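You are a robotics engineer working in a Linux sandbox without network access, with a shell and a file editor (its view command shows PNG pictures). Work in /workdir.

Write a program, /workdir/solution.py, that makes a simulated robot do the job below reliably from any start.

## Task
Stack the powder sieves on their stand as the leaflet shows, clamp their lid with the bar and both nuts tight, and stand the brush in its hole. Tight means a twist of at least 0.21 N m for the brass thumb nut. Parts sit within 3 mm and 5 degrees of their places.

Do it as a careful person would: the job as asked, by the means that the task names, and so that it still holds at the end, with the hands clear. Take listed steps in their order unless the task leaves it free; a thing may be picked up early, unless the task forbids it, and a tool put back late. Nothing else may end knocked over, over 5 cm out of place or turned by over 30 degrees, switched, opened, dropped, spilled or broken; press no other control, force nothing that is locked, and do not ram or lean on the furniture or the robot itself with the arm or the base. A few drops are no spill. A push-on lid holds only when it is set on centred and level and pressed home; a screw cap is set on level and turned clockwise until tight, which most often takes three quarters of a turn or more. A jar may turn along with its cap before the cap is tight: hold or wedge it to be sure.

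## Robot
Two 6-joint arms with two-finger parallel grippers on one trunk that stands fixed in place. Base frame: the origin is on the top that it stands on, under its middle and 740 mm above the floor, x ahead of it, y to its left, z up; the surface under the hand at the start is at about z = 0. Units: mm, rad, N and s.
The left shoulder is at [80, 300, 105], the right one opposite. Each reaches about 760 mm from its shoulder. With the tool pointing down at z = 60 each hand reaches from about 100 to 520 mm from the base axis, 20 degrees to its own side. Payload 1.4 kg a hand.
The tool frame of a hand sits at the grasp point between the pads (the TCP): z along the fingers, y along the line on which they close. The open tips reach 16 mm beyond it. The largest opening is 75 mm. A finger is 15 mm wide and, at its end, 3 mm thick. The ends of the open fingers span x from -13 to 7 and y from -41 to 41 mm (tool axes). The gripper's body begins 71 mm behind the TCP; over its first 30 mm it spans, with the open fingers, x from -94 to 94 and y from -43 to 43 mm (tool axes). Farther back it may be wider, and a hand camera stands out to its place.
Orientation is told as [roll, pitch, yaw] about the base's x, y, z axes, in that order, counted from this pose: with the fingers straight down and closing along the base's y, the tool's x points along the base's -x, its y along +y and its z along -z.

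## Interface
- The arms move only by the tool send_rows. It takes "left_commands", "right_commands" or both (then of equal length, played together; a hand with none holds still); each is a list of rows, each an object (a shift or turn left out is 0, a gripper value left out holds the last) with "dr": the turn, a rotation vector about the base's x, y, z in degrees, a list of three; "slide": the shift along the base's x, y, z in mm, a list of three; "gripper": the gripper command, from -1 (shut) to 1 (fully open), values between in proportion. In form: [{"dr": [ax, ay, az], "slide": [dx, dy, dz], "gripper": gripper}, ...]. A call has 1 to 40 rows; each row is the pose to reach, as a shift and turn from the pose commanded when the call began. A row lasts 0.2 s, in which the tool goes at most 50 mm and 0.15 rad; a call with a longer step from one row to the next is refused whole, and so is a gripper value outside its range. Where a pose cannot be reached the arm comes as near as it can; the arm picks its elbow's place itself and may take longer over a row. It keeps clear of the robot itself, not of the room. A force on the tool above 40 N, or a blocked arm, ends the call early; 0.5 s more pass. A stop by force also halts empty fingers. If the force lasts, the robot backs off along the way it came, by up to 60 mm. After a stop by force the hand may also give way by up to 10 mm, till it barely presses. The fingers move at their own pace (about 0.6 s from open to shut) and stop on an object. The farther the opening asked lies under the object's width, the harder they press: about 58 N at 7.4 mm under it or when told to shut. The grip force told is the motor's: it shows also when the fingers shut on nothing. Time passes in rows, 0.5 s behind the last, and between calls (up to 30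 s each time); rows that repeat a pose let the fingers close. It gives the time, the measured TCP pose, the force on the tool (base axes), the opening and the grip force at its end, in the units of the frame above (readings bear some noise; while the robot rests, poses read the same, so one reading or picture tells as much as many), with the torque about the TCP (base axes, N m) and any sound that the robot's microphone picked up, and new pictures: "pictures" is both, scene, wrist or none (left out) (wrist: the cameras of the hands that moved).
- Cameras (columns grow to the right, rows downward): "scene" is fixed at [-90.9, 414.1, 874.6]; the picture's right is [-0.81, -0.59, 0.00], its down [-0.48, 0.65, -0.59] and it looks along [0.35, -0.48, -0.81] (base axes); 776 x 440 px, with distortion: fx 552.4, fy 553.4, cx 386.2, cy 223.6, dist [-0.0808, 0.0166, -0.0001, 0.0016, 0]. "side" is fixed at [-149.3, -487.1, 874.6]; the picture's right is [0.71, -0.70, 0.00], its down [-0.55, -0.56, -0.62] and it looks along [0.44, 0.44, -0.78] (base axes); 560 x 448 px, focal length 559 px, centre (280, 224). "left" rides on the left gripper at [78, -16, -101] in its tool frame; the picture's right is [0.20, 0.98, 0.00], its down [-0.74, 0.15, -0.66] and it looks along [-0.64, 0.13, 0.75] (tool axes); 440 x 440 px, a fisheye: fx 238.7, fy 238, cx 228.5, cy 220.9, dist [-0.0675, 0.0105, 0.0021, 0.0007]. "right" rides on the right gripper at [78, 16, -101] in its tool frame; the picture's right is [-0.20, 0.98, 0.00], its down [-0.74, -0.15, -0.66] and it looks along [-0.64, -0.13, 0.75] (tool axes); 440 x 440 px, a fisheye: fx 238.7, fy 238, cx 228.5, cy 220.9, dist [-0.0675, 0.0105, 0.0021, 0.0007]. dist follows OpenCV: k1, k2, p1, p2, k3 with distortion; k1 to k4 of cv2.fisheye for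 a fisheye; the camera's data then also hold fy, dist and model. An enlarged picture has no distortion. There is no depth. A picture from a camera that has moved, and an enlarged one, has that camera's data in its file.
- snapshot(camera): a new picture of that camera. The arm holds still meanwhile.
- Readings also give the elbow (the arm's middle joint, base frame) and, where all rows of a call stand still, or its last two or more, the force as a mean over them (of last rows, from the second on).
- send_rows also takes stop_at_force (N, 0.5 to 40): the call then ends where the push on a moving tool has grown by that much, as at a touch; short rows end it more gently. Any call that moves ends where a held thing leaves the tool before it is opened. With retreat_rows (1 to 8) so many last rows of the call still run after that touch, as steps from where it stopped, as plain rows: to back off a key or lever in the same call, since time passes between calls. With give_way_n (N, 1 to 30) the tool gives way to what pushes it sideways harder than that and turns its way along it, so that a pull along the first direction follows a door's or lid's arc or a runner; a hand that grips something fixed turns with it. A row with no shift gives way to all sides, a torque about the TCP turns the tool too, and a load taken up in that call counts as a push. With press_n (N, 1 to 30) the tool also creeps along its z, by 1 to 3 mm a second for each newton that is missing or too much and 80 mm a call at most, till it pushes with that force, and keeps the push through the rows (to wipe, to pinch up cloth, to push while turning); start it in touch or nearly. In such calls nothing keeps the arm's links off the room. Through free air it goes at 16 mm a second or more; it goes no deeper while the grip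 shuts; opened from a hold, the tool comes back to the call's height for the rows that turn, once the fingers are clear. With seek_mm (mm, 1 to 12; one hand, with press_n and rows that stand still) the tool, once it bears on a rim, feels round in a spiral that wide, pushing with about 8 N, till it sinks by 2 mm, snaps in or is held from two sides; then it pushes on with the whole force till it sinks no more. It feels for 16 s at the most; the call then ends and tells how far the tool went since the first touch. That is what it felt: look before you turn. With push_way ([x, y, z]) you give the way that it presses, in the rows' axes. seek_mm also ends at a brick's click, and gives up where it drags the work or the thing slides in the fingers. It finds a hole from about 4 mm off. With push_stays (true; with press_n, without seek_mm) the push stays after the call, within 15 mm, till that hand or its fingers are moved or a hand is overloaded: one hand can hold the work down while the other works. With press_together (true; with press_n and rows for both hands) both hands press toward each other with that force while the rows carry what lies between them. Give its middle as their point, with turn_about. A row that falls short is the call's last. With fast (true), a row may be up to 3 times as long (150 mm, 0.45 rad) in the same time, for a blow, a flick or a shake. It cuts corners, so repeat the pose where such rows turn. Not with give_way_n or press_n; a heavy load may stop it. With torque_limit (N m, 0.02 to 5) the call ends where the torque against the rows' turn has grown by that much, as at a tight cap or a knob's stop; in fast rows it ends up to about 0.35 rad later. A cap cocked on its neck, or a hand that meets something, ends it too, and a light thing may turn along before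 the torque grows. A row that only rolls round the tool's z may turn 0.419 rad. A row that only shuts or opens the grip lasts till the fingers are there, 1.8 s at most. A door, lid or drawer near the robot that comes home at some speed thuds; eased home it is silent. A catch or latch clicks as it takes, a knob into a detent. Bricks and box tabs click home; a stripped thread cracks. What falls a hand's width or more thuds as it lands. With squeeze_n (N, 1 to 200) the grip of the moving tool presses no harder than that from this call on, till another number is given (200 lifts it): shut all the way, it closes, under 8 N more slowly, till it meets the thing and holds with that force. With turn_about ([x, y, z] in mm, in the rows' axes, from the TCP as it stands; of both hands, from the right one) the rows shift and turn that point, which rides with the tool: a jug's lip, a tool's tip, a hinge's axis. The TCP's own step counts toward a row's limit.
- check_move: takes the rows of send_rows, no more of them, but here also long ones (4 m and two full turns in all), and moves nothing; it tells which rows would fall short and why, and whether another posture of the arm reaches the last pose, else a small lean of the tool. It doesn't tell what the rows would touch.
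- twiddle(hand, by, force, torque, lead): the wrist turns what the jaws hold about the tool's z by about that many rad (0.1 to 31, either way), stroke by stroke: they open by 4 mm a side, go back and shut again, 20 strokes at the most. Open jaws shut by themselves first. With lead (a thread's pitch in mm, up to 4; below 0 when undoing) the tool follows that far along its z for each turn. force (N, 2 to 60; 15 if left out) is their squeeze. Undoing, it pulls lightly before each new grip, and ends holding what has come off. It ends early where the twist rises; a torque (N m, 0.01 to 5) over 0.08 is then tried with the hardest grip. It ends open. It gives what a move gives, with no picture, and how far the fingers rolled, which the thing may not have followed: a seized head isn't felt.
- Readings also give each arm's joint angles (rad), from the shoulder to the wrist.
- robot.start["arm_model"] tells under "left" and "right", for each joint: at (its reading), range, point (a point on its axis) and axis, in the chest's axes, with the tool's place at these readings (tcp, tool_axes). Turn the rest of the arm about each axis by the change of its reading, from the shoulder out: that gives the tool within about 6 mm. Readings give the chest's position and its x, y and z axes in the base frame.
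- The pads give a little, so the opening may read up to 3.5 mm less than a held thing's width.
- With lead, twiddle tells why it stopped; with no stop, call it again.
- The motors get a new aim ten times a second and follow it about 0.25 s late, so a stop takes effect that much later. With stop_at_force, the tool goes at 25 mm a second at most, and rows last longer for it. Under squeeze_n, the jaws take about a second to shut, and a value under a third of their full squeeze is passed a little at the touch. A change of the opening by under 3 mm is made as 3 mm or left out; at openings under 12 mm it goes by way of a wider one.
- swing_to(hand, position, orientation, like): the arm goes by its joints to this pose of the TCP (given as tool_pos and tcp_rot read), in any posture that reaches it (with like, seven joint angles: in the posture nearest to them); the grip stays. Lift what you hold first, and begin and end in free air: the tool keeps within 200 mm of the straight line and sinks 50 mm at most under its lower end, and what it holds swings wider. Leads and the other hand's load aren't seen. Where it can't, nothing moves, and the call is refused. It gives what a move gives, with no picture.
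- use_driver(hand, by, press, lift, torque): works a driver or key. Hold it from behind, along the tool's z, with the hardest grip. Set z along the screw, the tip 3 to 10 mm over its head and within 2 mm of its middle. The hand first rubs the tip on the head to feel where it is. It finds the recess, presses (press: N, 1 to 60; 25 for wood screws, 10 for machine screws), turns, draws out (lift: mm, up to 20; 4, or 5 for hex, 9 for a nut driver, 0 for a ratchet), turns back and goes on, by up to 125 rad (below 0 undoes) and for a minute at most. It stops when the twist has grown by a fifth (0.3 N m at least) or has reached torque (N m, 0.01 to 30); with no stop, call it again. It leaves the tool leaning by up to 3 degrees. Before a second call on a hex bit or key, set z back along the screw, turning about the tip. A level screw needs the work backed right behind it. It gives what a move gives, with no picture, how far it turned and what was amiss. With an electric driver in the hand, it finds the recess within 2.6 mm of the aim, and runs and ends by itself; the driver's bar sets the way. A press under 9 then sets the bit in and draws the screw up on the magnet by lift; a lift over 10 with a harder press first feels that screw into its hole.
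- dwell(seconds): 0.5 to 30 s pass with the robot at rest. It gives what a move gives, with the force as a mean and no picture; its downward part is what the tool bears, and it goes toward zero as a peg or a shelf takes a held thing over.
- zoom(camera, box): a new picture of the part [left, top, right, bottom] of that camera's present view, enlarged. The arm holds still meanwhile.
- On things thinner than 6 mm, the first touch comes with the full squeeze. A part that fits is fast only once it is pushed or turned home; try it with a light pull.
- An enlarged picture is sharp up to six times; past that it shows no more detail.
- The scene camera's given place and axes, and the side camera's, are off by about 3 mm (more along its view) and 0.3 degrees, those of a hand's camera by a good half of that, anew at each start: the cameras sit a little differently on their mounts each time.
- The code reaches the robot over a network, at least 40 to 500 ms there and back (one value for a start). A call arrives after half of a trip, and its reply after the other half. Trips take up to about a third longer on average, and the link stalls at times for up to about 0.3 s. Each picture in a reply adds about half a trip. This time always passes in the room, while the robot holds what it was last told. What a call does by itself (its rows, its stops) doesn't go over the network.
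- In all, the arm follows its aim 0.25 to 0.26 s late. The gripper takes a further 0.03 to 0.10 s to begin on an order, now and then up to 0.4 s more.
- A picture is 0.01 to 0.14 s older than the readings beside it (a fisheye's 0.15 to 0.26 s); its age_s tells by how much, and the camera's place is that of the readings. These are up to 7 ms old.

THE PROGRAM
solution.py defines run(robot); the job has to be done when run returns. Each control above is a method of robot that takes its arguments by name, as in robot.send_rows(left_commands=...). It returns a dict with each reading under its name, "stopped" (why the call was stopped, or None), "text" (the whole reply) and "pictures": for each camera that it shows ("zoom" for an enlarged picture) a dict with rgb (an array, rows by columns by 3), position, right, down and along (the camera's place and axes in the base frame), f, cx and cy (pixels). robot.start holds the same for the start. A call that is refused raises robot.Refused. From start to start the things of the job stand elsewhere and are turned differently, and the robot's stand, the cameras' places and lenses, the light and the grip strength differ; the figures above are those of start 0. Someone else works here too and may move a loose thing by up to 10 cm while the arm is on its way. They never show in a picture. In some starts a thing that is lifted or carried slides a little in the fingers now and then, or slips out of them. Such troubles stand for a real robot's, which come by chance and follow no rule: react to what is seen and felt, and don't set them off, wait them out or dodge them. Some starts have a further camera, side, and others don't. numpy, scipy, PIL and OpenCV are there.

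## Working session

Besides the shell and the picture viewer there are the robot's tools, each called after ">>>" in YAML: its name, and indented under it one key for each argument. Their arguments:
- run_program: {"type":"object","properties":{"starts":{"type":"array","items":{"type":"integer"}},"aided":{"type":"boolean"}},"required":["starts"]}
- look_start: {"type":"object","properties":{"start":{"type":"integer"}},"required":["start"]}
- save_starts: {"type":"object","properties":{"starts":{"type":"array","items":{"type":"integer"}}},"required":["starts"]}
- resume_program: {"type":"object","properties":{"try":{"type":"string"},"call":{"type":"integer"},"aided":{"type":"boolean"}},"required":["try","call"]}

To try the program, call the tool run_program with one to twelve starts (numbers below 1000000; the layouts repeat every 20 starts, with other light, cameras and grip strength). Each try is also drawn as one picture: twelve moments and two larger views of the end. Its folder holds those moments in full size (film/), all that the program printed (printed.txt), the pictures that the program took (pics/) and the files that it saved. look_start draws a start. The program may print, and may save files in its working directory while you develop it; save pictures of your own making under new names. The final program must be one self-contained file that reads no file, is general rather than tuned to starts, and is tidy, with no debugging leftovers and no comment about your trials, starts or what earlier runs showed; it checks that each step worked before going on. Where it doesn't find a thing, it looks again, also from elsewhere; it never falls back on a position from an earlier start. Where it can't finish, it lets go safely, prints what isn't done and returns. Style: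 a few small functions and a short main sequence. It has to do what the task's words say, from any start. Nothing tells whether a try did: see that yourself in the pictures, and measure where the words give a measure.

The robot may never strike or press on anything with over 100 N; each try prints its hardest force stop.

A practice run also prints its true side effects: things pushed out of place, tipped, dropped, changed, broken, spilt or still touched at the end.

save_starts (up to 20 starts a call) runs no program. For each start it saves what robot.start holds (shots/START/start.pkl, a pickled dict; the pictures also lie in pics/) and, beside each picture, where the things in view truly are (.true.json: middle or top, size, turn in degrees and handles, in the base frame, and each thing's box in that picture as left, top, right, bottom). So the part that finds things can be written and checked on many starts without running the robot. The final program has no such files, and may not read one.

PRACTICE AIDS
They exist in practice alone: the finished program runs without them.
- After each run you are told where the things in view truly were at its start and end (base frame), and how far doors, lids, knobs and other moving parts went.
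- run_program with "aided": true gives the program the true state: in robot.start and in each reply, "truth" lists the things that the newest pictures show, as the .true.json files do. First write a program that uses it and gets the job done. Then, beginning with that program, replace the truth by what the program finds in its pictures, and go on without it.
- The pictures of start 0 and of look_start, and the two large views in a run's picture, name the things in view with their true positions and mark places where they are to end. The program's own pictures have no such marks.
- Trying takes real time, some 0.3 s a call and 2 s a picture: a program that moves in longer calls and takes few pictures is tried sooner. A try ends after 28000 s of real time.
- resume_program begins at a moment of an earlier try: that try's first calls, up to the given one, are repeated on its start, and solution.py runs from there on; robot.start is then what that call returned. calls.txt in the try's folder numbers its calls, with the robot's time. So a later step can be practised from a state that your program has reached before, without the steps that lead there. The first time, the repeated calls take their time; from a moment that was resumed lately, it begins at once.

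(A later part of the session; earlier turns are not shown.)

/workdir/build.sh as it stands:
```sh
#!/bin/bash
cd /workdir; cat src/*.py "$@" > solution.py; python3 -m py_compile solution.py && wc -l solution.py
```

```bash
cd /workdir; cat src/5_finding.py src/6_handling.py
```

```text
# ---------------------------------------------------------------- finding

RESTS = {BAR: [turn(Z, yaw) @ lift(8) for yaw in range(0, 180, 10)],
         BRUSH: [pose(), *(turn(Z, yaw) @ turn(X, 5) for yaw in range(0, 360, 90))]}


def sight_stand(arm, view, shape, guesses, doubt=1):
    """The stand's pose, if it shows near one of the guesses."""
    slack = np.repeat([10, 0.035], 3)
    T, share = max((view.search(shape, T, doubt * slack, T @ lift(80), 2) for T in guesses), key=lambda found: found[1])
    if share > 0.35:
        T, share = arm.look(apply(T, shape.points), 10).search(shape, T, slack, T @ lift(80))
        if share > 0.5:
            return T


def get_bearings(room, arm, view):
    """Teach the arm its errors by a look at the stand, if that shows."""
    spots = [(0, 0, 0)] if arm.sightings else product((-30, 30), (-90, 0, 90), [0])
    T = sight_stand(arm, view, stand_shape(), map(pose, spots), 1 if len(arm.sightings) > 1 else 3)
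    if T is not None:
        arm.drift = inv(T) @ arm.drift
        arm.learn()


def calibrate(room, arm):
    """Raise the hand and look at the stand from several sides."""
    arm.follow(arm.joints([arm.beside(395, 300, 165, 0, 8), arm.home()])[0])
    for place in ((240, 200, 295, -45, 36), (170, 170, 300, -25, 42), (250, 290, 280, -60, 33), (330, 300, 290, -80, 36)):
        arm.drift = pose()
        arm.follow([arm.joints(arm.beside(*place))[0]])
        get_bearings(room, arm, arm.look())
    arm.follow([arm.joints(arm.home())[0]])
    if not arm.sightings:
        raise Trouble('the stand is not to be seen')


def table_top(room, step):
    """A grid of the spots where a loose part may lie."""
    base = room.arms[0].base * (1, 1, 0)
    spots = np.array(list(product(np.arange(50, 560, step), np.arange(-500, 500, step), [0]))) + base
    return spots[(MOUNTS.distance(spots - base + 20 * Z) > 15) & (spots[:, 0] < 235)
                 & (stand_shape().distance(apply(inv(room.stand), spots + 45 * Z)) > 10)]


def resting(room, spots, rests):
    """The poses in which a part may lie at these spots: flat, or tipped over the board's edge."""
    beyond, *beside = (BOARD.distance(spots + step - 99 * Z) for step in (0, X, Y))
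    hinges = unit(np.c_[beyond - beside[1], beside[0] - beyond, 0 * beyond])
    edge = (abs(beyond - 12) < 30) & (hinges[:, 1] < 0.9)
    on_plate = PLATE.distance(apply(inv(room.stand), spots + 22 * Z)) < 0
    places = [spots + np.outer(np.where(on_plate, PLATE_TOP, BOARD_TOP * (beyond < 5)), Z), *[spots[edge] + 8 * Z] * 2]
    poses = np.tile(pose(), (sum(map(len, places)), 1, 1))
    poses[:, :3, 3], poses[:, :3, :3] = np.vstack(places), rot(np.vstack([0 * hinges, 0.25 * hinges[edge], 0.47 * hinges[edge]]))
    return np.vstack([poses @ rest for rest in rests])


def in_sight(view, spots, tools=pose()):
    """Which spots show well in the view, when it is carried along with these poses."""
    rays = (tools @ view.camera)[..., None, :3, 3] - spots
    seen = view.shows((spots - tools[..., None, :3, 3]) @ tools[..., :3, :3])
    return seen & (norm(rays, axis=-1) < 460) & (unit(rays)[..., 2] > 0.6)


def go_and_look(room, spots, weights):
    """Bring a hand to where its camera takes in the most of these spots; gives that arm."""
    options = []
    for arm in room.arms:
        arm.drift = pose()
        tools = arm.tool(CHANCE.uniform((-1.4, -0.9, 0.5, 0.7, 0.9, -1.9), (1.4, 0.8, 2, 1.48, 2.24, 1.9), (5000, 6)))
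        x, y, z = (tools[:, :3, 3] - arm.base).T
        tools = tools[(x > 90) & (abs(y * arm.sign - 220) < 220) & (abs(z - 240) < 100) & ((tools @ arm.mount)[:, 2, 2] < -0.5)]
        cover = in_sight(View(arm.lens, arm.mount).without(*hand_parts(75)), spots, tools) @ weights
        best = np.argsort(-cover)[:60]
        options += [(cover[i], arm, tools[i]) for i in best[room.ease(arm, tools[best, None], 75, floor=100)[:, 0] > 13]]
    for _, arm, T in sorted(options, key=lambda option: -option[0])[:20]:
        with suppress(NoWay):
            arm.open(75)
            room.travel(arm, T)
            return arm
    raise Trouble('there is no place to look from')


def check_stand(room):
    """Look whether the stand has been moved, and if so, to where."""
    shape = stand_shape(*room.stack)
    for _ in range(4):
        arm = go_and_look(room, spots := apply(room.stand, PLATE.rim(PLATE_TOP) * (1.5, 1.5, 1)), np.ones(len(spots)))
        view = arm.look()
        T = sight_stand(arm, view, shape, [room.stand])
        if T is None:
            T = sight_stand(arm, view, shape, [room.stand @ pose((x, y, 0)) @ turn(Z, yaw) for x, y, yaw
                                               in product((-70, 0, 70), (-70, 0, 70), (-20, 0, 20))], 2)
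        if T is not None:
            shift = difference(T, room.stand) * (1, 1, 0, 0, 0, 1)
            if norm(shift / (8, 8, 1, 1, 1, 0.05)) > 1:
                room.stand = pose(shift[:3]) @ room.stand @ moved(shift * (0, 0, 0, 0, 0, 1))
            return
    raise Trouble('the stand is not to be seen')


def mismatch(name, shape, tint, mesh=0):
    """How ill a shape, colour and floor suit the part; under 1 it may be that part."""
    seen, wanted = (np.log(np.add(colour, 0.04 + 0.15 * max(colour))) for colour in (tint, PARTS[name].colour))
    error = seen - wanted
    floor = np.clip({'pan': 1.5, 'white': -1.5}.get(name, 0) * mesh, -0.3, 1)
    return np.hypot(error.mean() / 0.7, norm(error - error.mean()) / 0.42) + floor + 9 * (shape is not PARTS[name].shape)


def candidates(room, arm, view, name):
    """Poses at which the picture seems to show a loose part of this one's shape."""
    part, spots, route = PARTS[name], table_top(room, 4), room.route(room.loose[0])

    def likely(T):
        tint = view.tint(part, T, arm.white)
        return min(mismatch(other, part.shape, tint) for other in room.loose) < 1.3

    poses = resting(room, spots[in_sight(view, spots + 25 * Z)], RESTS.get(part.shape, [pose()]))
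    if room.last_seen is not None and norm((room.last_seen - route.goal[:3, 3])[:2]) < 80:
        shifts = product(range(-8, 9, 4), range(-8, 9, 4), (0, 5))
        poses = np.vstack([poses, [route.goal @ pose(shift) @ turn(Z, route.yaws[0]) for shift in shifts]])
    poses = poses[(unit(view.eye - poses[:, :3, 3]) * poses[:, :3, 2]).sum(1) > 0.45]
    scores, fits = view.scan(part.shape, poses), 0
    for _ in range(60):
        if fits == 10 or not scores.max(initial=0) > 0.15:
            return
        T = poses[scores.argmax()]
        scores[norm(poses[:, :3, 3] - T[:3, 3], axis=1) < 22] = 0
        if likely(T):
            fits += 1
            T, share = view.fit(part.shape, T, (5, 5, 5, *np.multiply(part.sway, (1, 1, 2))), reaches=(4, 3, 2, 2))
            if share > 0.7 * part.shape.sure and likely(T):
                yield T


def pick_out(room, arm, view):
    """Name the new parts that show in the view, each after a closer look."""
    board = table_top(room, 15) + BOARD_TOP * Z
    board = board[(BOARD.distance(board - 99 * Z) < -15) & view.shows(board)]
    if len(board) > 40:
        arm.white = np.percentile(view.sample(view.project(board)[None])[0], 60, axis=0)
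    found = [(T, room.looks[name]) for name, T in room.things.items()]

    def is_new(shape, T):
        solids = [(stand_shape(*room.stack), room.stand), *((look[0], other) for other, look in found)]
        return min(solid.distance(apply(inv(at) @ T, shape.points.mean(0))) for solid, at in solids) > 3

    for name in {PARTS[name].shape: name for name in room.lost()}.values():
        part = PARTS[name]
        for T in candidates(room, arm, view, name):
            if is_new(part.shape, T):
                close = arm.look(apply(T, part.shape.points), 14)
                T, share = close.search(part.shape, T, (5, 5, 5, *part.sway), tries=4)
                if share > part.shape.sure and is_new(part.shape, T):
                    sunk = max(-BOARD.distance(apply(T, part.shape.points)).min(), 0)
                    found.append((lift(sunk) @ T, (part.shape, close.tint(part, T, arm.white), close.mesh(T))))
    costs = np.reshape([[mismatch(name, *look) + 1e-5 * norm((T - PARTS[name].route.goal)[:2, 3]) for name in room.loose]
                        for T, look in found], (-1, len(room.loose)))
    pairs = [(room.loose[j], found[i]) for i, j in zip(*linear_sum_assignment(np.minimum(costs, 1))) if costs[i, j] < 1]
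    room.things, room.looks = ({name: entry[k] for name, entry in pairs} for k in (0, 1))


def find(room):
    """Look over the table, first near where a part went missing, till all loose parts are found."""
    spots, near = table_top(room, 30) + 25 * Z, room.last_seen
    weights = np.ones(len(spots))
    if near is not None:
        spots = np.vstack([spots, *[room.route(room.loose[0]).goal[:3, 3] + 10 * Z] * 8])
        weights = 0.02 + np.exp(-(norm((spots - near)[:, :2], axis=1) / 130) ** 2)
    for _ in range(30):
        if room.lost():
            arm = go_and_look(room, spots, weights)
            view = arm.look()
            if near is None and view.shows(stand_shape().points).mean() > 0.7:
                get_bearings(room, arm, view)
                view = arm.look()
            pick_out(room, arm, view)
            weights[in_sight(view, spots)] *= 0.15
    if room.lost():
        raise Trouble('not found: ' + ', '.join(room.lost()))


# ---------------------------------------------------------------- taking and placing

Plan = namedtuple('Plan', 'arm grip lean start goal')
Approach = namedtuple('Approach', 'ease end way')
FROM_ABOVE = from_above(95, 70, 45, 22)


def grasp(grip, lean):
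    """The tool's pose in the frame of a part that it holds."""
    return hand_pose(grip.spot, 0, lean) @ pose(-np.array(grip.point))


def along(T, way):
    """The poses that lie by these offsets beside T and up its own axis."""
    return np.array([pose((x, y, 0)) @ T @ lift(z) for x, y, z in way])


def in_place(route, T):
    x, y, z = (T - route.goal)[:3, 3]
    return np.hypot(x, y) < 4.5 and -8 < z < 3 and tilt(T) < route.askew


def approaches(room, arm, hand, T, way, yaws, gap, skip=()):
    """The three turns of T that the hand gets to most easily, each with as much of the way as it needs."""
    turns = [T @ turn(Z, yaw) for yaw in yaws]
    poses = np.array([along(turned, [*way, (0, 0, 4)]) for turned in turns]) @ hand
    eases = room.ease(arm, poses, gap, skip=skip, others=arm.other.joints(arm.other.home())[0])[:, :-2]
    firsts = (np.minimum(eases, 16) + 0.3 * np.arange(len(way) - 1)).argmax(1)
    options = [Approach(ease[first], turned, way[first:]) for ease, turned, first in zip(eases, turns, firsts)]
    return sorted((option for option in options if option.ease > 7), key=lambda option: -option.ease)[:3]


def plan(room, name, T, onward):
    """An arm and grasp that suit the part at T, and if it is to go onward, its route too."""
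    options, route = [], room.route(name)
    way = route.way if norm((T - route.goal)[:2, 3]) < 25 else FROM_ABOVE
    for arm, grip in product(room.arms, PARTS[name].grips[:1 if onward else None]):
        for lean in grip.leans:
            hand, gap = grasp(grip, lean), max(grip.free, grip.gaps[0] + 6)
            goals = approaches(room, arm, hand, route.goal, route.way, route.yaws, gap, [name]) if onward else [None]
            for goal in goals[:1]:
                for start in approaches(room, arm, hand, T, way, grip.yaws, gap, [name]):
                    eases = np.array([start.ease / 1.3, (goal or start).ease])
                    options.append((min(*eases, 14) + 0.05 * eases.sum(), Plan(arm, grip, lean, start, goal)))
    for _, option in sorted(options, key=lambda option: -option[0])[:12]:
        poses = along(option.start.end, [*option.start.way, (0, 0, 0)]) @ grasp(option.grip, option.lean)
        if option.arm.can_reach(*option.arm.joints(poses)[0]):
            return option


def free_spots(room, name):
    """Spots on the board with room for the part, the roomiest and the nearest to the robot's middle first."""
    spots = table_top(room, 35) + BOARD_TOP * Z
    space = np.min([shape.distance(apply(inv(T), spots + 10 * Z)) for shape, T in room.solids()], 0)
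    merit = 3 * np.minimum(space, 70) - norm(spots - room.arms[0].base - 280 * X, axis=1)
    fit = (space > max(42, 12 + PARTS[name].shape.points[:, 0].max())) & (BOARD.distance(spots - 99 * Z) < -32)
    return spots[fit][np.argsort(-merit[fit])]


def see(arm, shape, T, slack, frame=None, hidden=()):
    """The pose of a shape that is expected near T, from an enlarged picture."""
    view = arm.look(apply(T, shape.points), 6 + 2 * max(slack)).without(*hidden)
    T, share = view.search(shape, T, slack, frame)
    if share < 0.6 * shape.sure:
        raise Trouble('a part is not where it was expected')
    return T


def see_load(arm):
    """Measure how the held part sits in the fingers."""
    part, T = PARTS[arm.load], arm.tool() @ arm.held
    if not arm.holds():
        raise Trouble('it has left the fingers')
    arm.held = inv(arm.tool()) @ see(arm, part.shape, T, (3, 1, 3, 0.02, *part.sway[1:]), T @ pose(arm.manner.spot))


def see_stand(room, arm):
    """Correct the arm's idea of where it is by a look at the stand."""
    loads = [apply(a.tool() @ a.held, PARTS[a.load].shape.points) for a in room.arms if a.load]
    seen = see(arm, stand_shape(*room.stack), room.stand, (6, 6, 6, 0.015, 0.015, 0.025), room.stand @ lift(120), loads)
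    arm.drift = room.stand @ inv(seen) @ arm.drift


def close_in(room, name, arm, grip, lean, T, way):
    """Bring the open fingers to the part under the camera's eye; gives the part's pose."""
    part, hand, seen = PARTS[name], grasp(grip, lean), T
    arm.open(grip.free)
    room.travel(arm, along(T, way)[0] @ hand)
    arm.manner = grip
    for k, slack in enumerate([8] + [3] * (len(way) - 1), 1):
        arm.advance(along(T, way[:k]) @ hand)
        seen = see(arm, part.shape, seen, (slack, slack, slack, *part.sway))
        T = seen @ moved(difference(inv(seen) @ T, pose()) * (0, 0, 0, 0, 0, grip.yaws is ROUND))
    arm.advance(along(T, way) @ hand, 0.7)
    arm.settle(T @ hand, 1, 8)
    return T


def take(room, name, arm, grip, lean, start):
    close_in(room, name, arm, grip, lean, start.end, start.way)
    arm.grip(grip.hold)
    if not arm.holds():
        raise Trouble('the grip missed')
    del room.things[name]
    arm.load, arm.held = name, inv(grasp(grip, lean))
    arm.back_out()
    see_load(arm)


def let_go(room, arm):
    room.things[arm.load], arm.load = arm.tool() @ arm.held, None
    arm.grip(arm.manner.free)
    arm.back_out()


def set_down(room, arm):
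    """Lay the held part on the board, if possible where an arm can take it on to its goal."""
    name, grip, taken = arm.load, arm.manner, []
    for choosy, spot in product((True, False), free_spots(room, name)[:20]):
        for _, goal, way in approaches(room, arm, inv(arm.held), pose(spot), FROM_ABOVE, ROUND, grip.free, [name])[:1]:
            if all(norm(spot - other) > 80 for other in taken) and (not choosy or plan(room, name, goal, True)):
                with suppress(NoWay):
                    room.travel(arm, arm.carrying(along(goal, way)[0]))
                    see_load(arm)
                    arm.trail = list(arm.carrying(along(goal, way)))
                    arm.glide(arm.carrying(goal @ lift(-6)), 4, stop_at_force=8)
                    if (arm.tool() @ arm.held)[2, 3] < BOARD_TOP + 7:
                        return let_go(room, arm)
                    taken.append(spot)
                    arm.back_out()
    raise Trouble('there is no place to lay it down')


def watch(room, arm, point, others):
    """Bring the other hand to where its camera sees the point from aside, clear of these tool poses."""
    eye, sight = arm.other, unit((point - (others[-1] @ arm.mount)[:3, 3])[:2])
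    picks = CHANCE.uniform((-135, 15, -25, 0.25, -0.3, 190), (45, 55, 25, 0.55, 0.3, 390), (2000, 6))
    poses = np.array([hand_pose(point, yaw * eye.sign, lean) @ turn(X, roll) @ pose(far * unit((x, y, -0.9)) - eye.mount[:3, 3])
                      for yaw, lean, roll, x, y, far in picks])
    rays = (poses @ eye.mount)[:, :3, 3] - point
    merit = abs(unit(rays[:, :2]) @ (sight[1], -sight[0])) * 200 - picks[:, 5] * 0.25 - abs(unit(rays)[:, 2] - 0.45) * 150
    poses, eye.drift = poses[np.argsort(-merit)], pose()
    for some in np.split(poses, 5):
        for T in some[room.ease(eye, some[:, None], eye.gap, floor=40, others=arm.joints(others)[0])[:, 0] > 10][:4]:
            with suppress(NoWay):
                return room.travel(eye, T)
    raise Trouble('the other hand finds no place to look from')


def cross_check(room, arm, keys):
    """Measure where the held part is over the stand. Each camera is trusted across its line of sight alone."""
    see_load(arm)
    for eye in (arm, arm.other):
        see_stand(room, eye)
    T = arm.tool() @ arm.held
    aside = see(arm.other, PARTS[arm.load].shape, T, (5, 5, 5, 0.02, 0.04, 0.03))
    rows, errors = list(np.diag(np.repeat([0.05, 5], 3))), [0] * 6
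    for (eye, seen), key in product(((arm, T), (arm.other, aside)), keys):
        ray = unit(apply(T, key) - (eye.tool() @ eye.mount)[:3, 3])
        level = unit(np.cross(Z, ray))
        for across in (level, 0.3 * np.cross(ray, level)):
            rows.append([*across, *np.cross(T[:3, :3] @ key, across)])
            errors.append(across @ (apply(seen, key) - apply(T, key)))
    shift, spin = np.linalg.lstsq(rows, errors, rcond=None)[0].reshape(2, 3)
    fused = pose(T[:3, 3] + shift, rot(spin) @ T[:3, :3])
    arm.held = inv(arm.tool()) @ fused
    return fused


def line_up(room, arm, goal, route):
    """Bring the held part down to just over its goal, till both cameras agree that it is in line."""
    for height in (route.way[-1][2], *[route.hover] * 4):
        arm.settle(arm.carrying(goal @ lift(height)), 0.6, 6)
        miss = apply(inv(goal) @ cross_check(room, arm, route.keys), route.keys) - route.keys
        if height == route.hover and norm(miss[:, :2], axis=1).max() < 1.8:
            return
    raise Trouble('it does not line up')


def lower(arm, goal, hover):
    """Lower the held part to its goal, and rub it round where it meets an edge; tells whether it went down.

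    It is aimed a little ahead, since a touch pushes the leaning hand back.
    """
    goal = goal @ pose(0.7 * X)
    arm.settle(arm.carrying(goal @ lift(hover)), 0.4, 6)
    for spiral in (np.linspace(0, 1, 24), ()):
        arm.glide(arm.carrying(goal @ lift(-1.5)), 2, stop_at_force=10)
        height = (arm.tool() @ arm.held - goal)[2, 3]
        if height < 3 or not len(spiral):
            return height < 3
        round_about = np.c_[2 * spiral[:, None] * bearings(1080 * spiral), height - 1.5 - 1.5 * spiral]
        arm.follow(arm.joints([arm.carrying(goal @ pose(place)) for place in round_about])[0])


def centre(room, arm, goal, route):
    """Shift the lowered part to the middle of its play; tells whether it is in place."""
    T = cross_check(room, arm, route.keys)
    for _ in range(3):
        if in_place(route, T) and norm((T - goal)[:2, 3]) > route.aside:
            arm.settle(arm.carrying(goal @ lift(-0.5)), 0.5, 4)
            T = cross_check(room, arm, route.keys)
    return in_place(route, T)


def put(room, arm, goal, way):
    """Set the held part in its place on the stand, with the other hand's camera looking on."""
    name, part, route = arm.load, PARTS[arm.load], room.route(arm.load)
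    room.travel(arm, arm.carrying(along(goal, way)[0]))
    watch(room, arm, goal[:3, 3] + route.hover * Z, arm.carrying(along(goal, [*way, (0, 0, 0)])))
    see_load(arm)
    for eye in room.arms:
        see_stand(room, eye)
        eye.learn()
    for k in range(len(way)):
        arm.advance(arm.carrying(along(goal, way[:k + 1])), 1.5)
    for _ in range(4):
        line_up(room, arm, goal, route)
        if lower(arm, goal, route.hover) and centre(room, arm, goal, route):
            let_go(room, arm)
            room.things[name] = see(arm.other, part.shape, goal, (2, 2, 2, *part.sway))
            return
    raise Trouble('it does not go home')
```

```bash
cd /workdir; cat src/7_job.py dev_common.py; cat acc.py sl.py
```

```text
# ---------------------------------------------------------------- tightening

LEAD, STROKE_LEAN = 1.25, 45
TIGHT = 0.42  # N m as read, of which the joints' friction makes up to 0.15


class Turner:
    """A hand at a nut. Its stroke runs clockwise from share 0 to 1, and it knows the nut's place from both ends."""

    def __init__(self, room, arm, name):
        self.arm, self.hand = arm, grasp(BY_FLATS, STROKE_LEAN)
        goal, yaws, arm.drift = pose(room.route(name).goal[:3, 3]), np.arange(-90, 11, 5) * arm.sign, pose()
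        yaws = yaws[arm.joints([goal @ turn(Z, yaw) @ self.hand for yaw in yaws])[1] > 0.07][:19]
        self.yaws = np.array([yaws.max(), yaws.min()])
        nut = close_in(room, name, arm, BY_FLATS, STROKE_LEAN, goal @ turn(Z, yaws.mean()), from_above(35, 18))
        self.places = np.array([nut[:3, 3]] * 2)

    def share(self):
        T = self.arm.tool() @ inv(self.hand)
        return np.interp(-np.degrees(np.arctan2(T[1, 0], T[0, 0])), -self.yaws, (0, 1))

    def nut(self, share):
        weights = np.array([1 - share, share])
        return pose(weights @ self.places) @ turn(Z, weights @ self.yaws)

    def arc(self, share):
        """Poses to command for a swing round the nut."""
        shares = np.linspace(self.share(), share, 2 + int(4.5 * abs(share - self.share())))[1:]
        return self.arm.track(self.arm.joints([self.nut(k) @ self.hand for k in shares])[0])


def swing_open(turners, share):
    """Open the fingers and bring the hands to this share of their strokes."""
    command({turner.arm: [turner.arm.aim] for turner in turners}, BY_FLATS.free)
    command({turner.arm: turner.arc(share) for turner in turners})
    for turner in turners:
        if norm((turner.nut(share) @ turner.hand - turner.arm.tool())[:3, 3]) > 2:
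            turner.arm.settle(turner.nut(share) @ turner.hand, 1.5)


def stroke(turners, loose):
    """Grip both nuts, so that the stand stays, and turn the loose ones step by step; gives those that are still loose."""
    swing_open(turners, 0)
    command({turner.arm: [turner.arm.aim] for turner in turners}, 0)
    if not all(turner.arm.holds() for turner in turners):
        raise Trouble('the grip missed the nut')
    for share in np.linspace(0, 1, 7)[1:]:
        command({turner.arm: turner.arc(share) for turner in loose})
        for turner in loose:
            turner.places[:, 2] -= LEAD * np.ptp(turner.yaws) / 360 / 6
        loose = [turner for turner in loose if turner.arm.moment[2] < TIGHT]
        if not loose:
            break
    return loose


def tighten(room, _):
    """Run the nuts down together, so that the bar stays level, till one and the same stroke finds both tight."""
    turners = loose = [Turner(room, arm, name) for arm, name in zip(room.arms, NUTS)]
    for end in (1, 0):
        swing_open(turners, end)
        for turner in turners:
            turner.places[end] = see(turner.arm, NUT, turner.nut(end), (2, 2, 2, 0.02, 0.02, 0.15))[:3, 3]
    for _ in range(34):
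        turning = loose or turners
        loose = stroke(turners, turning)
        if turning == turners and not loose:
            break
    swing_open(turners, 0.5)
    return turning == turners and not loose and np.mean([turner.places for turner in turners], (0, 1))[2] < CLAMPED + 3


# ---------------------------------------------------------------- the job

def clear_hands(room):
    """Back out, lay down what is still held, and bring both hands out of the way."""
    for arm in room.arms:
        if arm.load and (not arm.holds() or in_place(room.route(arm.load), arm.tool() @ arm.held)):
            room.last_seen, arm.load = arm.tool()[:3, 3], None
        if arm.trail and not arm.load:
            arm.grip(arm.manner.free)
        arm.back_out()
    for arm in room.arms:
        if arm.load:
            room.park(arm.other)
            set_down(room, arm)
    room.park(*room.arms)


def install(room, name):
    """Take a part a step nearer to its place; tells whether it is there."""
    find(room)
    room.park(*room.arms)
    T, route = room.things[name], room.route(name)
    if in_place(route, T):
        del room.things[name]
        room.loose.remove(name)
        room.stack += route.prisms
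        return True
    choice = plan(room, name, T, True) or plan(room, name, T, False)
    if not choice:
        raise Trouble('it cannot be taken where it lies')
    take(room, name, *choice[:-1])
    if choice.goal:
        put(room, choice.arm, choice.goal.end, choice.goal.way)


def persist(room, step, name):
    """Repeat a step, each time from clear hands, till it tells that it is done."""
    doubt = False
    for _ in range(12):
        try:
            clear_hands(room)
            if doubt:
                doubt = check_stand(room)
            if step(room, name):
                return
        except (Trouble, room.robot.Refused) as trouble:
            print(f'{name}: {trouble}')
            doubt = not isinstance(trouble, NoWay)
            if doubt and name in room.things:
                room.last_seen = room.things.pop(name)[:3, 3]
    raise Trouble(f'{name}: given up')


def run(robot):
    room = Room(robot)
    steps = [(install, name) for name in PARTS]
    steps.insert(-1, (tighten, 'tightening the nuts'))
    try:
        for arm in room.arms:
            calibrate(room, arm)
        while steps:
            persist(room, *steps[0])
            del steps[0]
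    except (Trouble, robot.Refused) as trouble:
        print(f'{trouble}; not done:', ', '.join(name for _, name in steps))
        with suppress(Trouble, robot.Refused):
            clear_hands(room)


# ======== dev
import pickle, os, traceback, time
np.set_printoptions(precision=1,suppress=True,linewidth=190)
OUT=open('log.txt','w')
VIEWS=[]; G={'calls':0,'truth':[],'clock':0,'S':np.zeros(3)}
def log(*a): print(*a,file=OUT,flush=True)
def now(): return '[t%.0f c%d cpu%.0f %s]'%(G['clock'],G['calls'],time.process_time(),time.strftime('%H:%M'))
def vec(T): return np.r_[T[:3,3],np.degrees(rotvec(T[:3,:3]))]
class Proxy:
    def __init__(s,r): s.r=r; s.start=r.start; s.Refused=r.Refused
    def __getattr__(s,n):
        def f(**k):
            G['calls']+=1
            try: rep=getattr(s.r,n)(**k)
            except s.r.Refused as e: log('  REFUSED',n,str(e)[:200]); raise
            if n in('zoom','snapshot'): G['truth']=rep.get('truth') or []
            G['clock']=rep.get('clock',G['clock'])
            if n=='check_move' and 'fall short' in rep['text']: log('  short:',rep['text'][:170])
            return rep
        return f
def keep(v,tag,items=()):
    im=v.lens['rgb'][:,:,::-1].copy()
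    im[v.depth<9e3]=im[v.depth<9e3]*.8+(30,0,0)
    for shape,T in items:
        for p in v.outline(shape,T)[1]: cv2.circle(im,(int(p[0]*16),int(p[1]*16)),10,(255,0,255),-1,cv2.LINE_AA,4)
    n=len(VIEWS); VIEWS.append(tag); cv2.imwrite('o%03d_%s.jpg'%(n,tag),im,[1,80])
    pickle.dump((tag,{k:x for k,x in v.lens.items() if k!='rgb'},cv2.imencode('.png',v.lens['rgb'])[1],v.camera,[i[1] for i in items],cv2.imencode('.png',np.uint16(v.depth))[1],[tuple(p) for p in G['room'].stack] if 'room' in G else []),open('o%03d_%s.pkl'%(n,tag),'wb')); return n
NAMES={'steel sieve pan':'pan','sieve lid':'lid','clamp bar':'bar','sieve brush':'brush','brass thumb nut':'nut','sieve stand':'stand'}
def short(t): return NAMES.get(t['name'],t['name'].split()[0] if 'powder' in t['name'] else None)
def tagof(shape): return {id(SIEVE):'sieve',id(LID):'lid',id(NUT):'nut',id(BAR):'bar',id(BRUSH):'brush'}.get(id(shape),'stand')
def truly(tag,at=None):
    c=[(short(t),np.array(t['centre'])-G['S']-(0,-15*(tag=='stand'),t['size'][2]/2),t['tilt'],t['yaw']) for t in G['truth'] if short(t)==tag or tag=='sieve' and short(t) in SIEVES]
    if not c: return ''
    n,p,ti,y=min(c,key=lambda c:0 if at is None else norm(c[1]-at)); return 'TRUE %s %s t%d y%d'%(n,p,ti,y)
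def note(a): return [l for l in a.reply['text'].split('\n') if not l.startswith(('left','right','chest','clock','truth')) and l]
_command=command
def command(motions,*a,**k):
    try: return _command(motions,*a,**k)
    finally:
        self=next(iter(motions))
        if note(self): log('  NOTE',self.side,str(note(self))[:400].replace('the commanded pose','cp').replace('the force on the tool changed by as much as was asked; cp now lies on the row\'s line, as far along as the tool got','touch'),'F',self.force,'gap',self.gap,'at',self.tool()[:3,3],now())
        if __import__('sys')._getframe(1).f_code.co_name=='stroke':
            log('   step' if not a else '   shut',*['%s %s F%s M%.2f %.1f |'%(m.side[0],vec(m.tool()@inv(grasp(BY_FLATS,STROKE_LEAN)))[[0,1,2,5]],m.force,m.moment[2],m.gap) for m in G['room'].arms],now())
            if not a and G.get('aided') and (max(m.moment[2] for m in motions)>0.22 or G['calls']-G.get('peek',0)>40):
                G['peek']=G['calls']; self.robot.snapshot(camera='scene'); log('    peek',truly('nut',np.array([0,55,210])),truly('nut',np.array([0,-55,210])),truly('stand'),truly('bar'))
        if G['clock']>G.get('limit',2800): raise SystemError('watchdog')
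Arm.force=property(lambda s:np.array(s.reply[s.side+'_contact_force']))
_grip=Arm.grip
def _g(self,gap):
    _grip(self,gap)
    if self.manner and gap==self.manner.hold: log('   grip',self.gap,self.reply[self.side+'_grasp_force'],'F',self.force)
Arm.grip=_g
_search=View.search
def _s(self,shape,T,slack,frame=None,tries=8):
    T2,share=_search(self,shape,T,slack,frame,tries); F=T if frame is None else frame
    if self.lens.get('model')!='fisheye':
        n=keep(self,G['eye'][0]+tagof(shape),[(shape,T2)])
        log('   see',n,G['eye'][0],tagof(shape),'d',vec(inv(F)@T2@inv(T)@F),'%.2f'%share,'at',T2[:3,3],'t%.0f'%tilt(T2),truly(tagof(shape),T2[:3,3]))
    return T2,share
View.search=_s
_look=Arm.look
def _l(self,points=None,margin=0):
    G['eye']=self.side; v=_look(self,points,margin)
    if points is None: log(' view',keep(v,self.side[0]+'wide'),self.side,self.tool()[:3,3],now())
    return v
Arm.look=_l
_learn=Arm.learn
def _le(self):
    T=self.tool(); d=vec(T)-vec(inv(self.drift)@T); _learn(self); log('  learn',self.side,d[:3],'off',np.degrees(self.offsets),self.base+G['S'])
Arm.learn=_le
def wrap(name,after):
    f=globals()[name]
    def g(*a,**k):
        r=f(*a,**k); after(r,*a,**k); return r
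    globals()[name]=g
wrap('cross_check',lambda T,room,arm,keys: log('  fused',vec(T),truly(tagof(PARTS[arm.load].shape),T[:3,3]),'F',arm.force))
wrap('pick_out',lambda r,room,*a: log('  lost',room.lost()))
wrap('plan',lambda p,room,name,T,route: log(' plan',name,T[:3,3],'t%.0f'%tilt(T),'route' if route else 'relay',p and (p.arm.side,p.grip.spot,p.lean,int(vec(p.start.end)[5]),len(p.start.way),int(p.start.ease),p.goal and (int(vec(p.goal.end)[5]),len(p.goal.way),int(p.goal.ease))),now()))
wrap('let_go',lambda r,room,arm: log('  let go',now()))
wrap('watch',lambda r,room,arm,p,o: log('  watch from',(arm.other.tool()@arm.mount)[:3,3]-p,now()))
wrap('check_stand',lambda r,room: log('  stand',vec(room.stand),now()))
_ways=Room.ways
def _w(self,arm,ends,wish):
    if wish<25: log('  tight way',arm.side,wish,self.clearances(arm,ends,arm.gap).astype(int).tolist(),now())
    return _ways(self,arm,ends,wish)
Room.ways=_w
_print=print
def print(*a,**k):
    if k: return _print(*a,**k)
    _print(*a); log('PRINT',*a,now()); log('    ',' < '.join('%s'%f.name for f in traceback.extract_tb(__import__('sys').exc_info()[2])[::-1]))
_persist=persist
def persist(room,step,name):
    G['room']=room
    try: save(room,name.replace(' ','_'))
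    except Exception: log(traceback.format_exc())
    _persist(room,step,name); log('DONE',name,now())
def save(room,tag):
    ds=[{k:(tuple(v) if k=='manner' and v else v) for k,v in a.__dict__.items() if k not in('robot','other')} for a in room.arms]
    pickle.dump((G['S'],ds,{k:([tuple(p) for p in v] if k=='stack' else {n:l[1:] for n,l in v.items()} if k=='looks' else v) for k,v in room.__dict__.items() if k not in('arms','robot')}),open('state_%s.pkl'%tag,'wb')); log('SAVED',tag,now())
def restore(robot,path):
    G['S'],ds,rd=pickle.load(open('/workdir/runs/'+path,'rb')); room=Room.__new__(Room); room.arms=[]; room.robot=robot
    for d in ds:
        a=Arm.__new__(Arm); a.__dict__.update(d); a.robot=robot; a.manner=a.manner and Grip(*a.manner); room.arms.append(a)
    room.arms[0].other,room.arms[1].other=room.arms[1],room.arms[0]
    room.__dict__.update(rd); room.stack=[Prism(*p) for p in room.stack]; room.looks={n:(PARTS[n].shape,*l) for n,l in room.looks.items()}; G['room']=room
    return room
_run=run
def run(robot):
    robot=Proxy(robot); G['truth']=tr=robot.start.get('truth',[])
    G['aided']=bool(tr)
    if tr: G['S']=np.array([t['centre'] for t in tr if t['name']=='sieve stand'][0])*[1,1,0]+[0,15,0]
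    log('S',G['S'],[(short(t),*(np.array(t['centre'])-G['S']).astype(int).tolist()) for t in tr if short(t)])
    try: _run(robot)
    except Exception: log(traceback.format_exc()); _print('CRASH',traceback.format_exc()[-200:])
    finally: log('END',now())
import sys,re,glob,numpy as np
names=['pan','white','blue','yellow','green','red','black','lid']
E={n:[] for n in names}
for path in sys.argv[1:]:
    L=open(path).read().split('\n'); row=[]
    for n in names:
        i=[k for k,l in enumerate(L) if l.startswith('DONE '+n+' ')]
        if not i: continue
        seg=L[:i[0]]
        f=[l for l in seg if l.startswith('  fused')][-1]; s=[l for l in seg if ' see ' in l][-1]; p=[l for l in seg if l.startswith(' plan')][-1]
        num=lambda t:np.array(list(map(float,t.split())))
        fu=num(re.search(r'fused \[(.*?)\]',f).group(1)); 
        m=re.search(r'TRUE \w+ \[(.*?)\]',s)
        if not m: row.append('   ?   '); continue
        tr=num(m.group(1)); se=num(re.search(r' at \[(.*?)\]',s).group(1))
        side=re.search(r"\('(\w)",p).group(1)
        row.append('%s %2d,%2d(%4.1f,%4.1f)'%(side,tr[0],tr[1],fu[0],fu[1])); E[n].append([tr[0],tr[1]*(1 if side=='l' else -1),fu[0],fu[1]*(1 if side=='l' else -1),np.hypot(*tr[:2])])
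    print(path.split('/')[1][:11].ljust(11),'|'.join(row))
np.set_printoptions(precision=2,suppress=True)
for n in names: a=np.array(E[n]); print(n.ljust(7),a.mean(0),a.std(0),a[:,4].max())
import sys,re
import numpy as np
def load(path):
    strokes=[]
    for l in open(path):
        if l.startswith('   shut'): strokes.append([])
        if l.startswith('   step') or l.startswith('   shut'):
            v=re.findall(r'(\w) \[(.*?)\] F\[(.*?)\] M(\S+) (\S+)',l)
            strokes[-1].append([[*map(float,a.split()),*map(float,f.split()),float(m),float(g)] for _,a,f,m,g in v])
        if l.startswith('    peek') and strokes: strokes[-1].append(re.findall(r' y(-?\d+)',l))
    return strokes
if __name__=='__main__':
  for path in sys.argv[2:]:
    S=load(path); n=int(sys.argv[1])
    free=np.array([[s for s in st if not s or not isinstance(s[0],str)][:7] for st in S[:18]]) if len(S)>18 and all(len([s for s in st if s and not isinstance(s[0],str)])==7 for st in S[:18]) else None
    print(path.split('/')[1],len(S),'strokes')
    if free is not None:
        for k in (0,1): print('  free M mean',(100*free[:,:,k,7].mean(0)).round().astype(int),'max',(100*free[:,:,k,7].max(0)).round().astype(int))
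    for st in S[-n:]:
        print('   ',' '.join('(%s)'%','.join(s[:3]) if not s or isinstance(s[0],str) else '%d/%d'%(100*s[0][7],100*s[1][7]) for s in st))
```

```bash
cd /workdir; ./build.sh dev_common.py
```

```text
1387 solution.py
```

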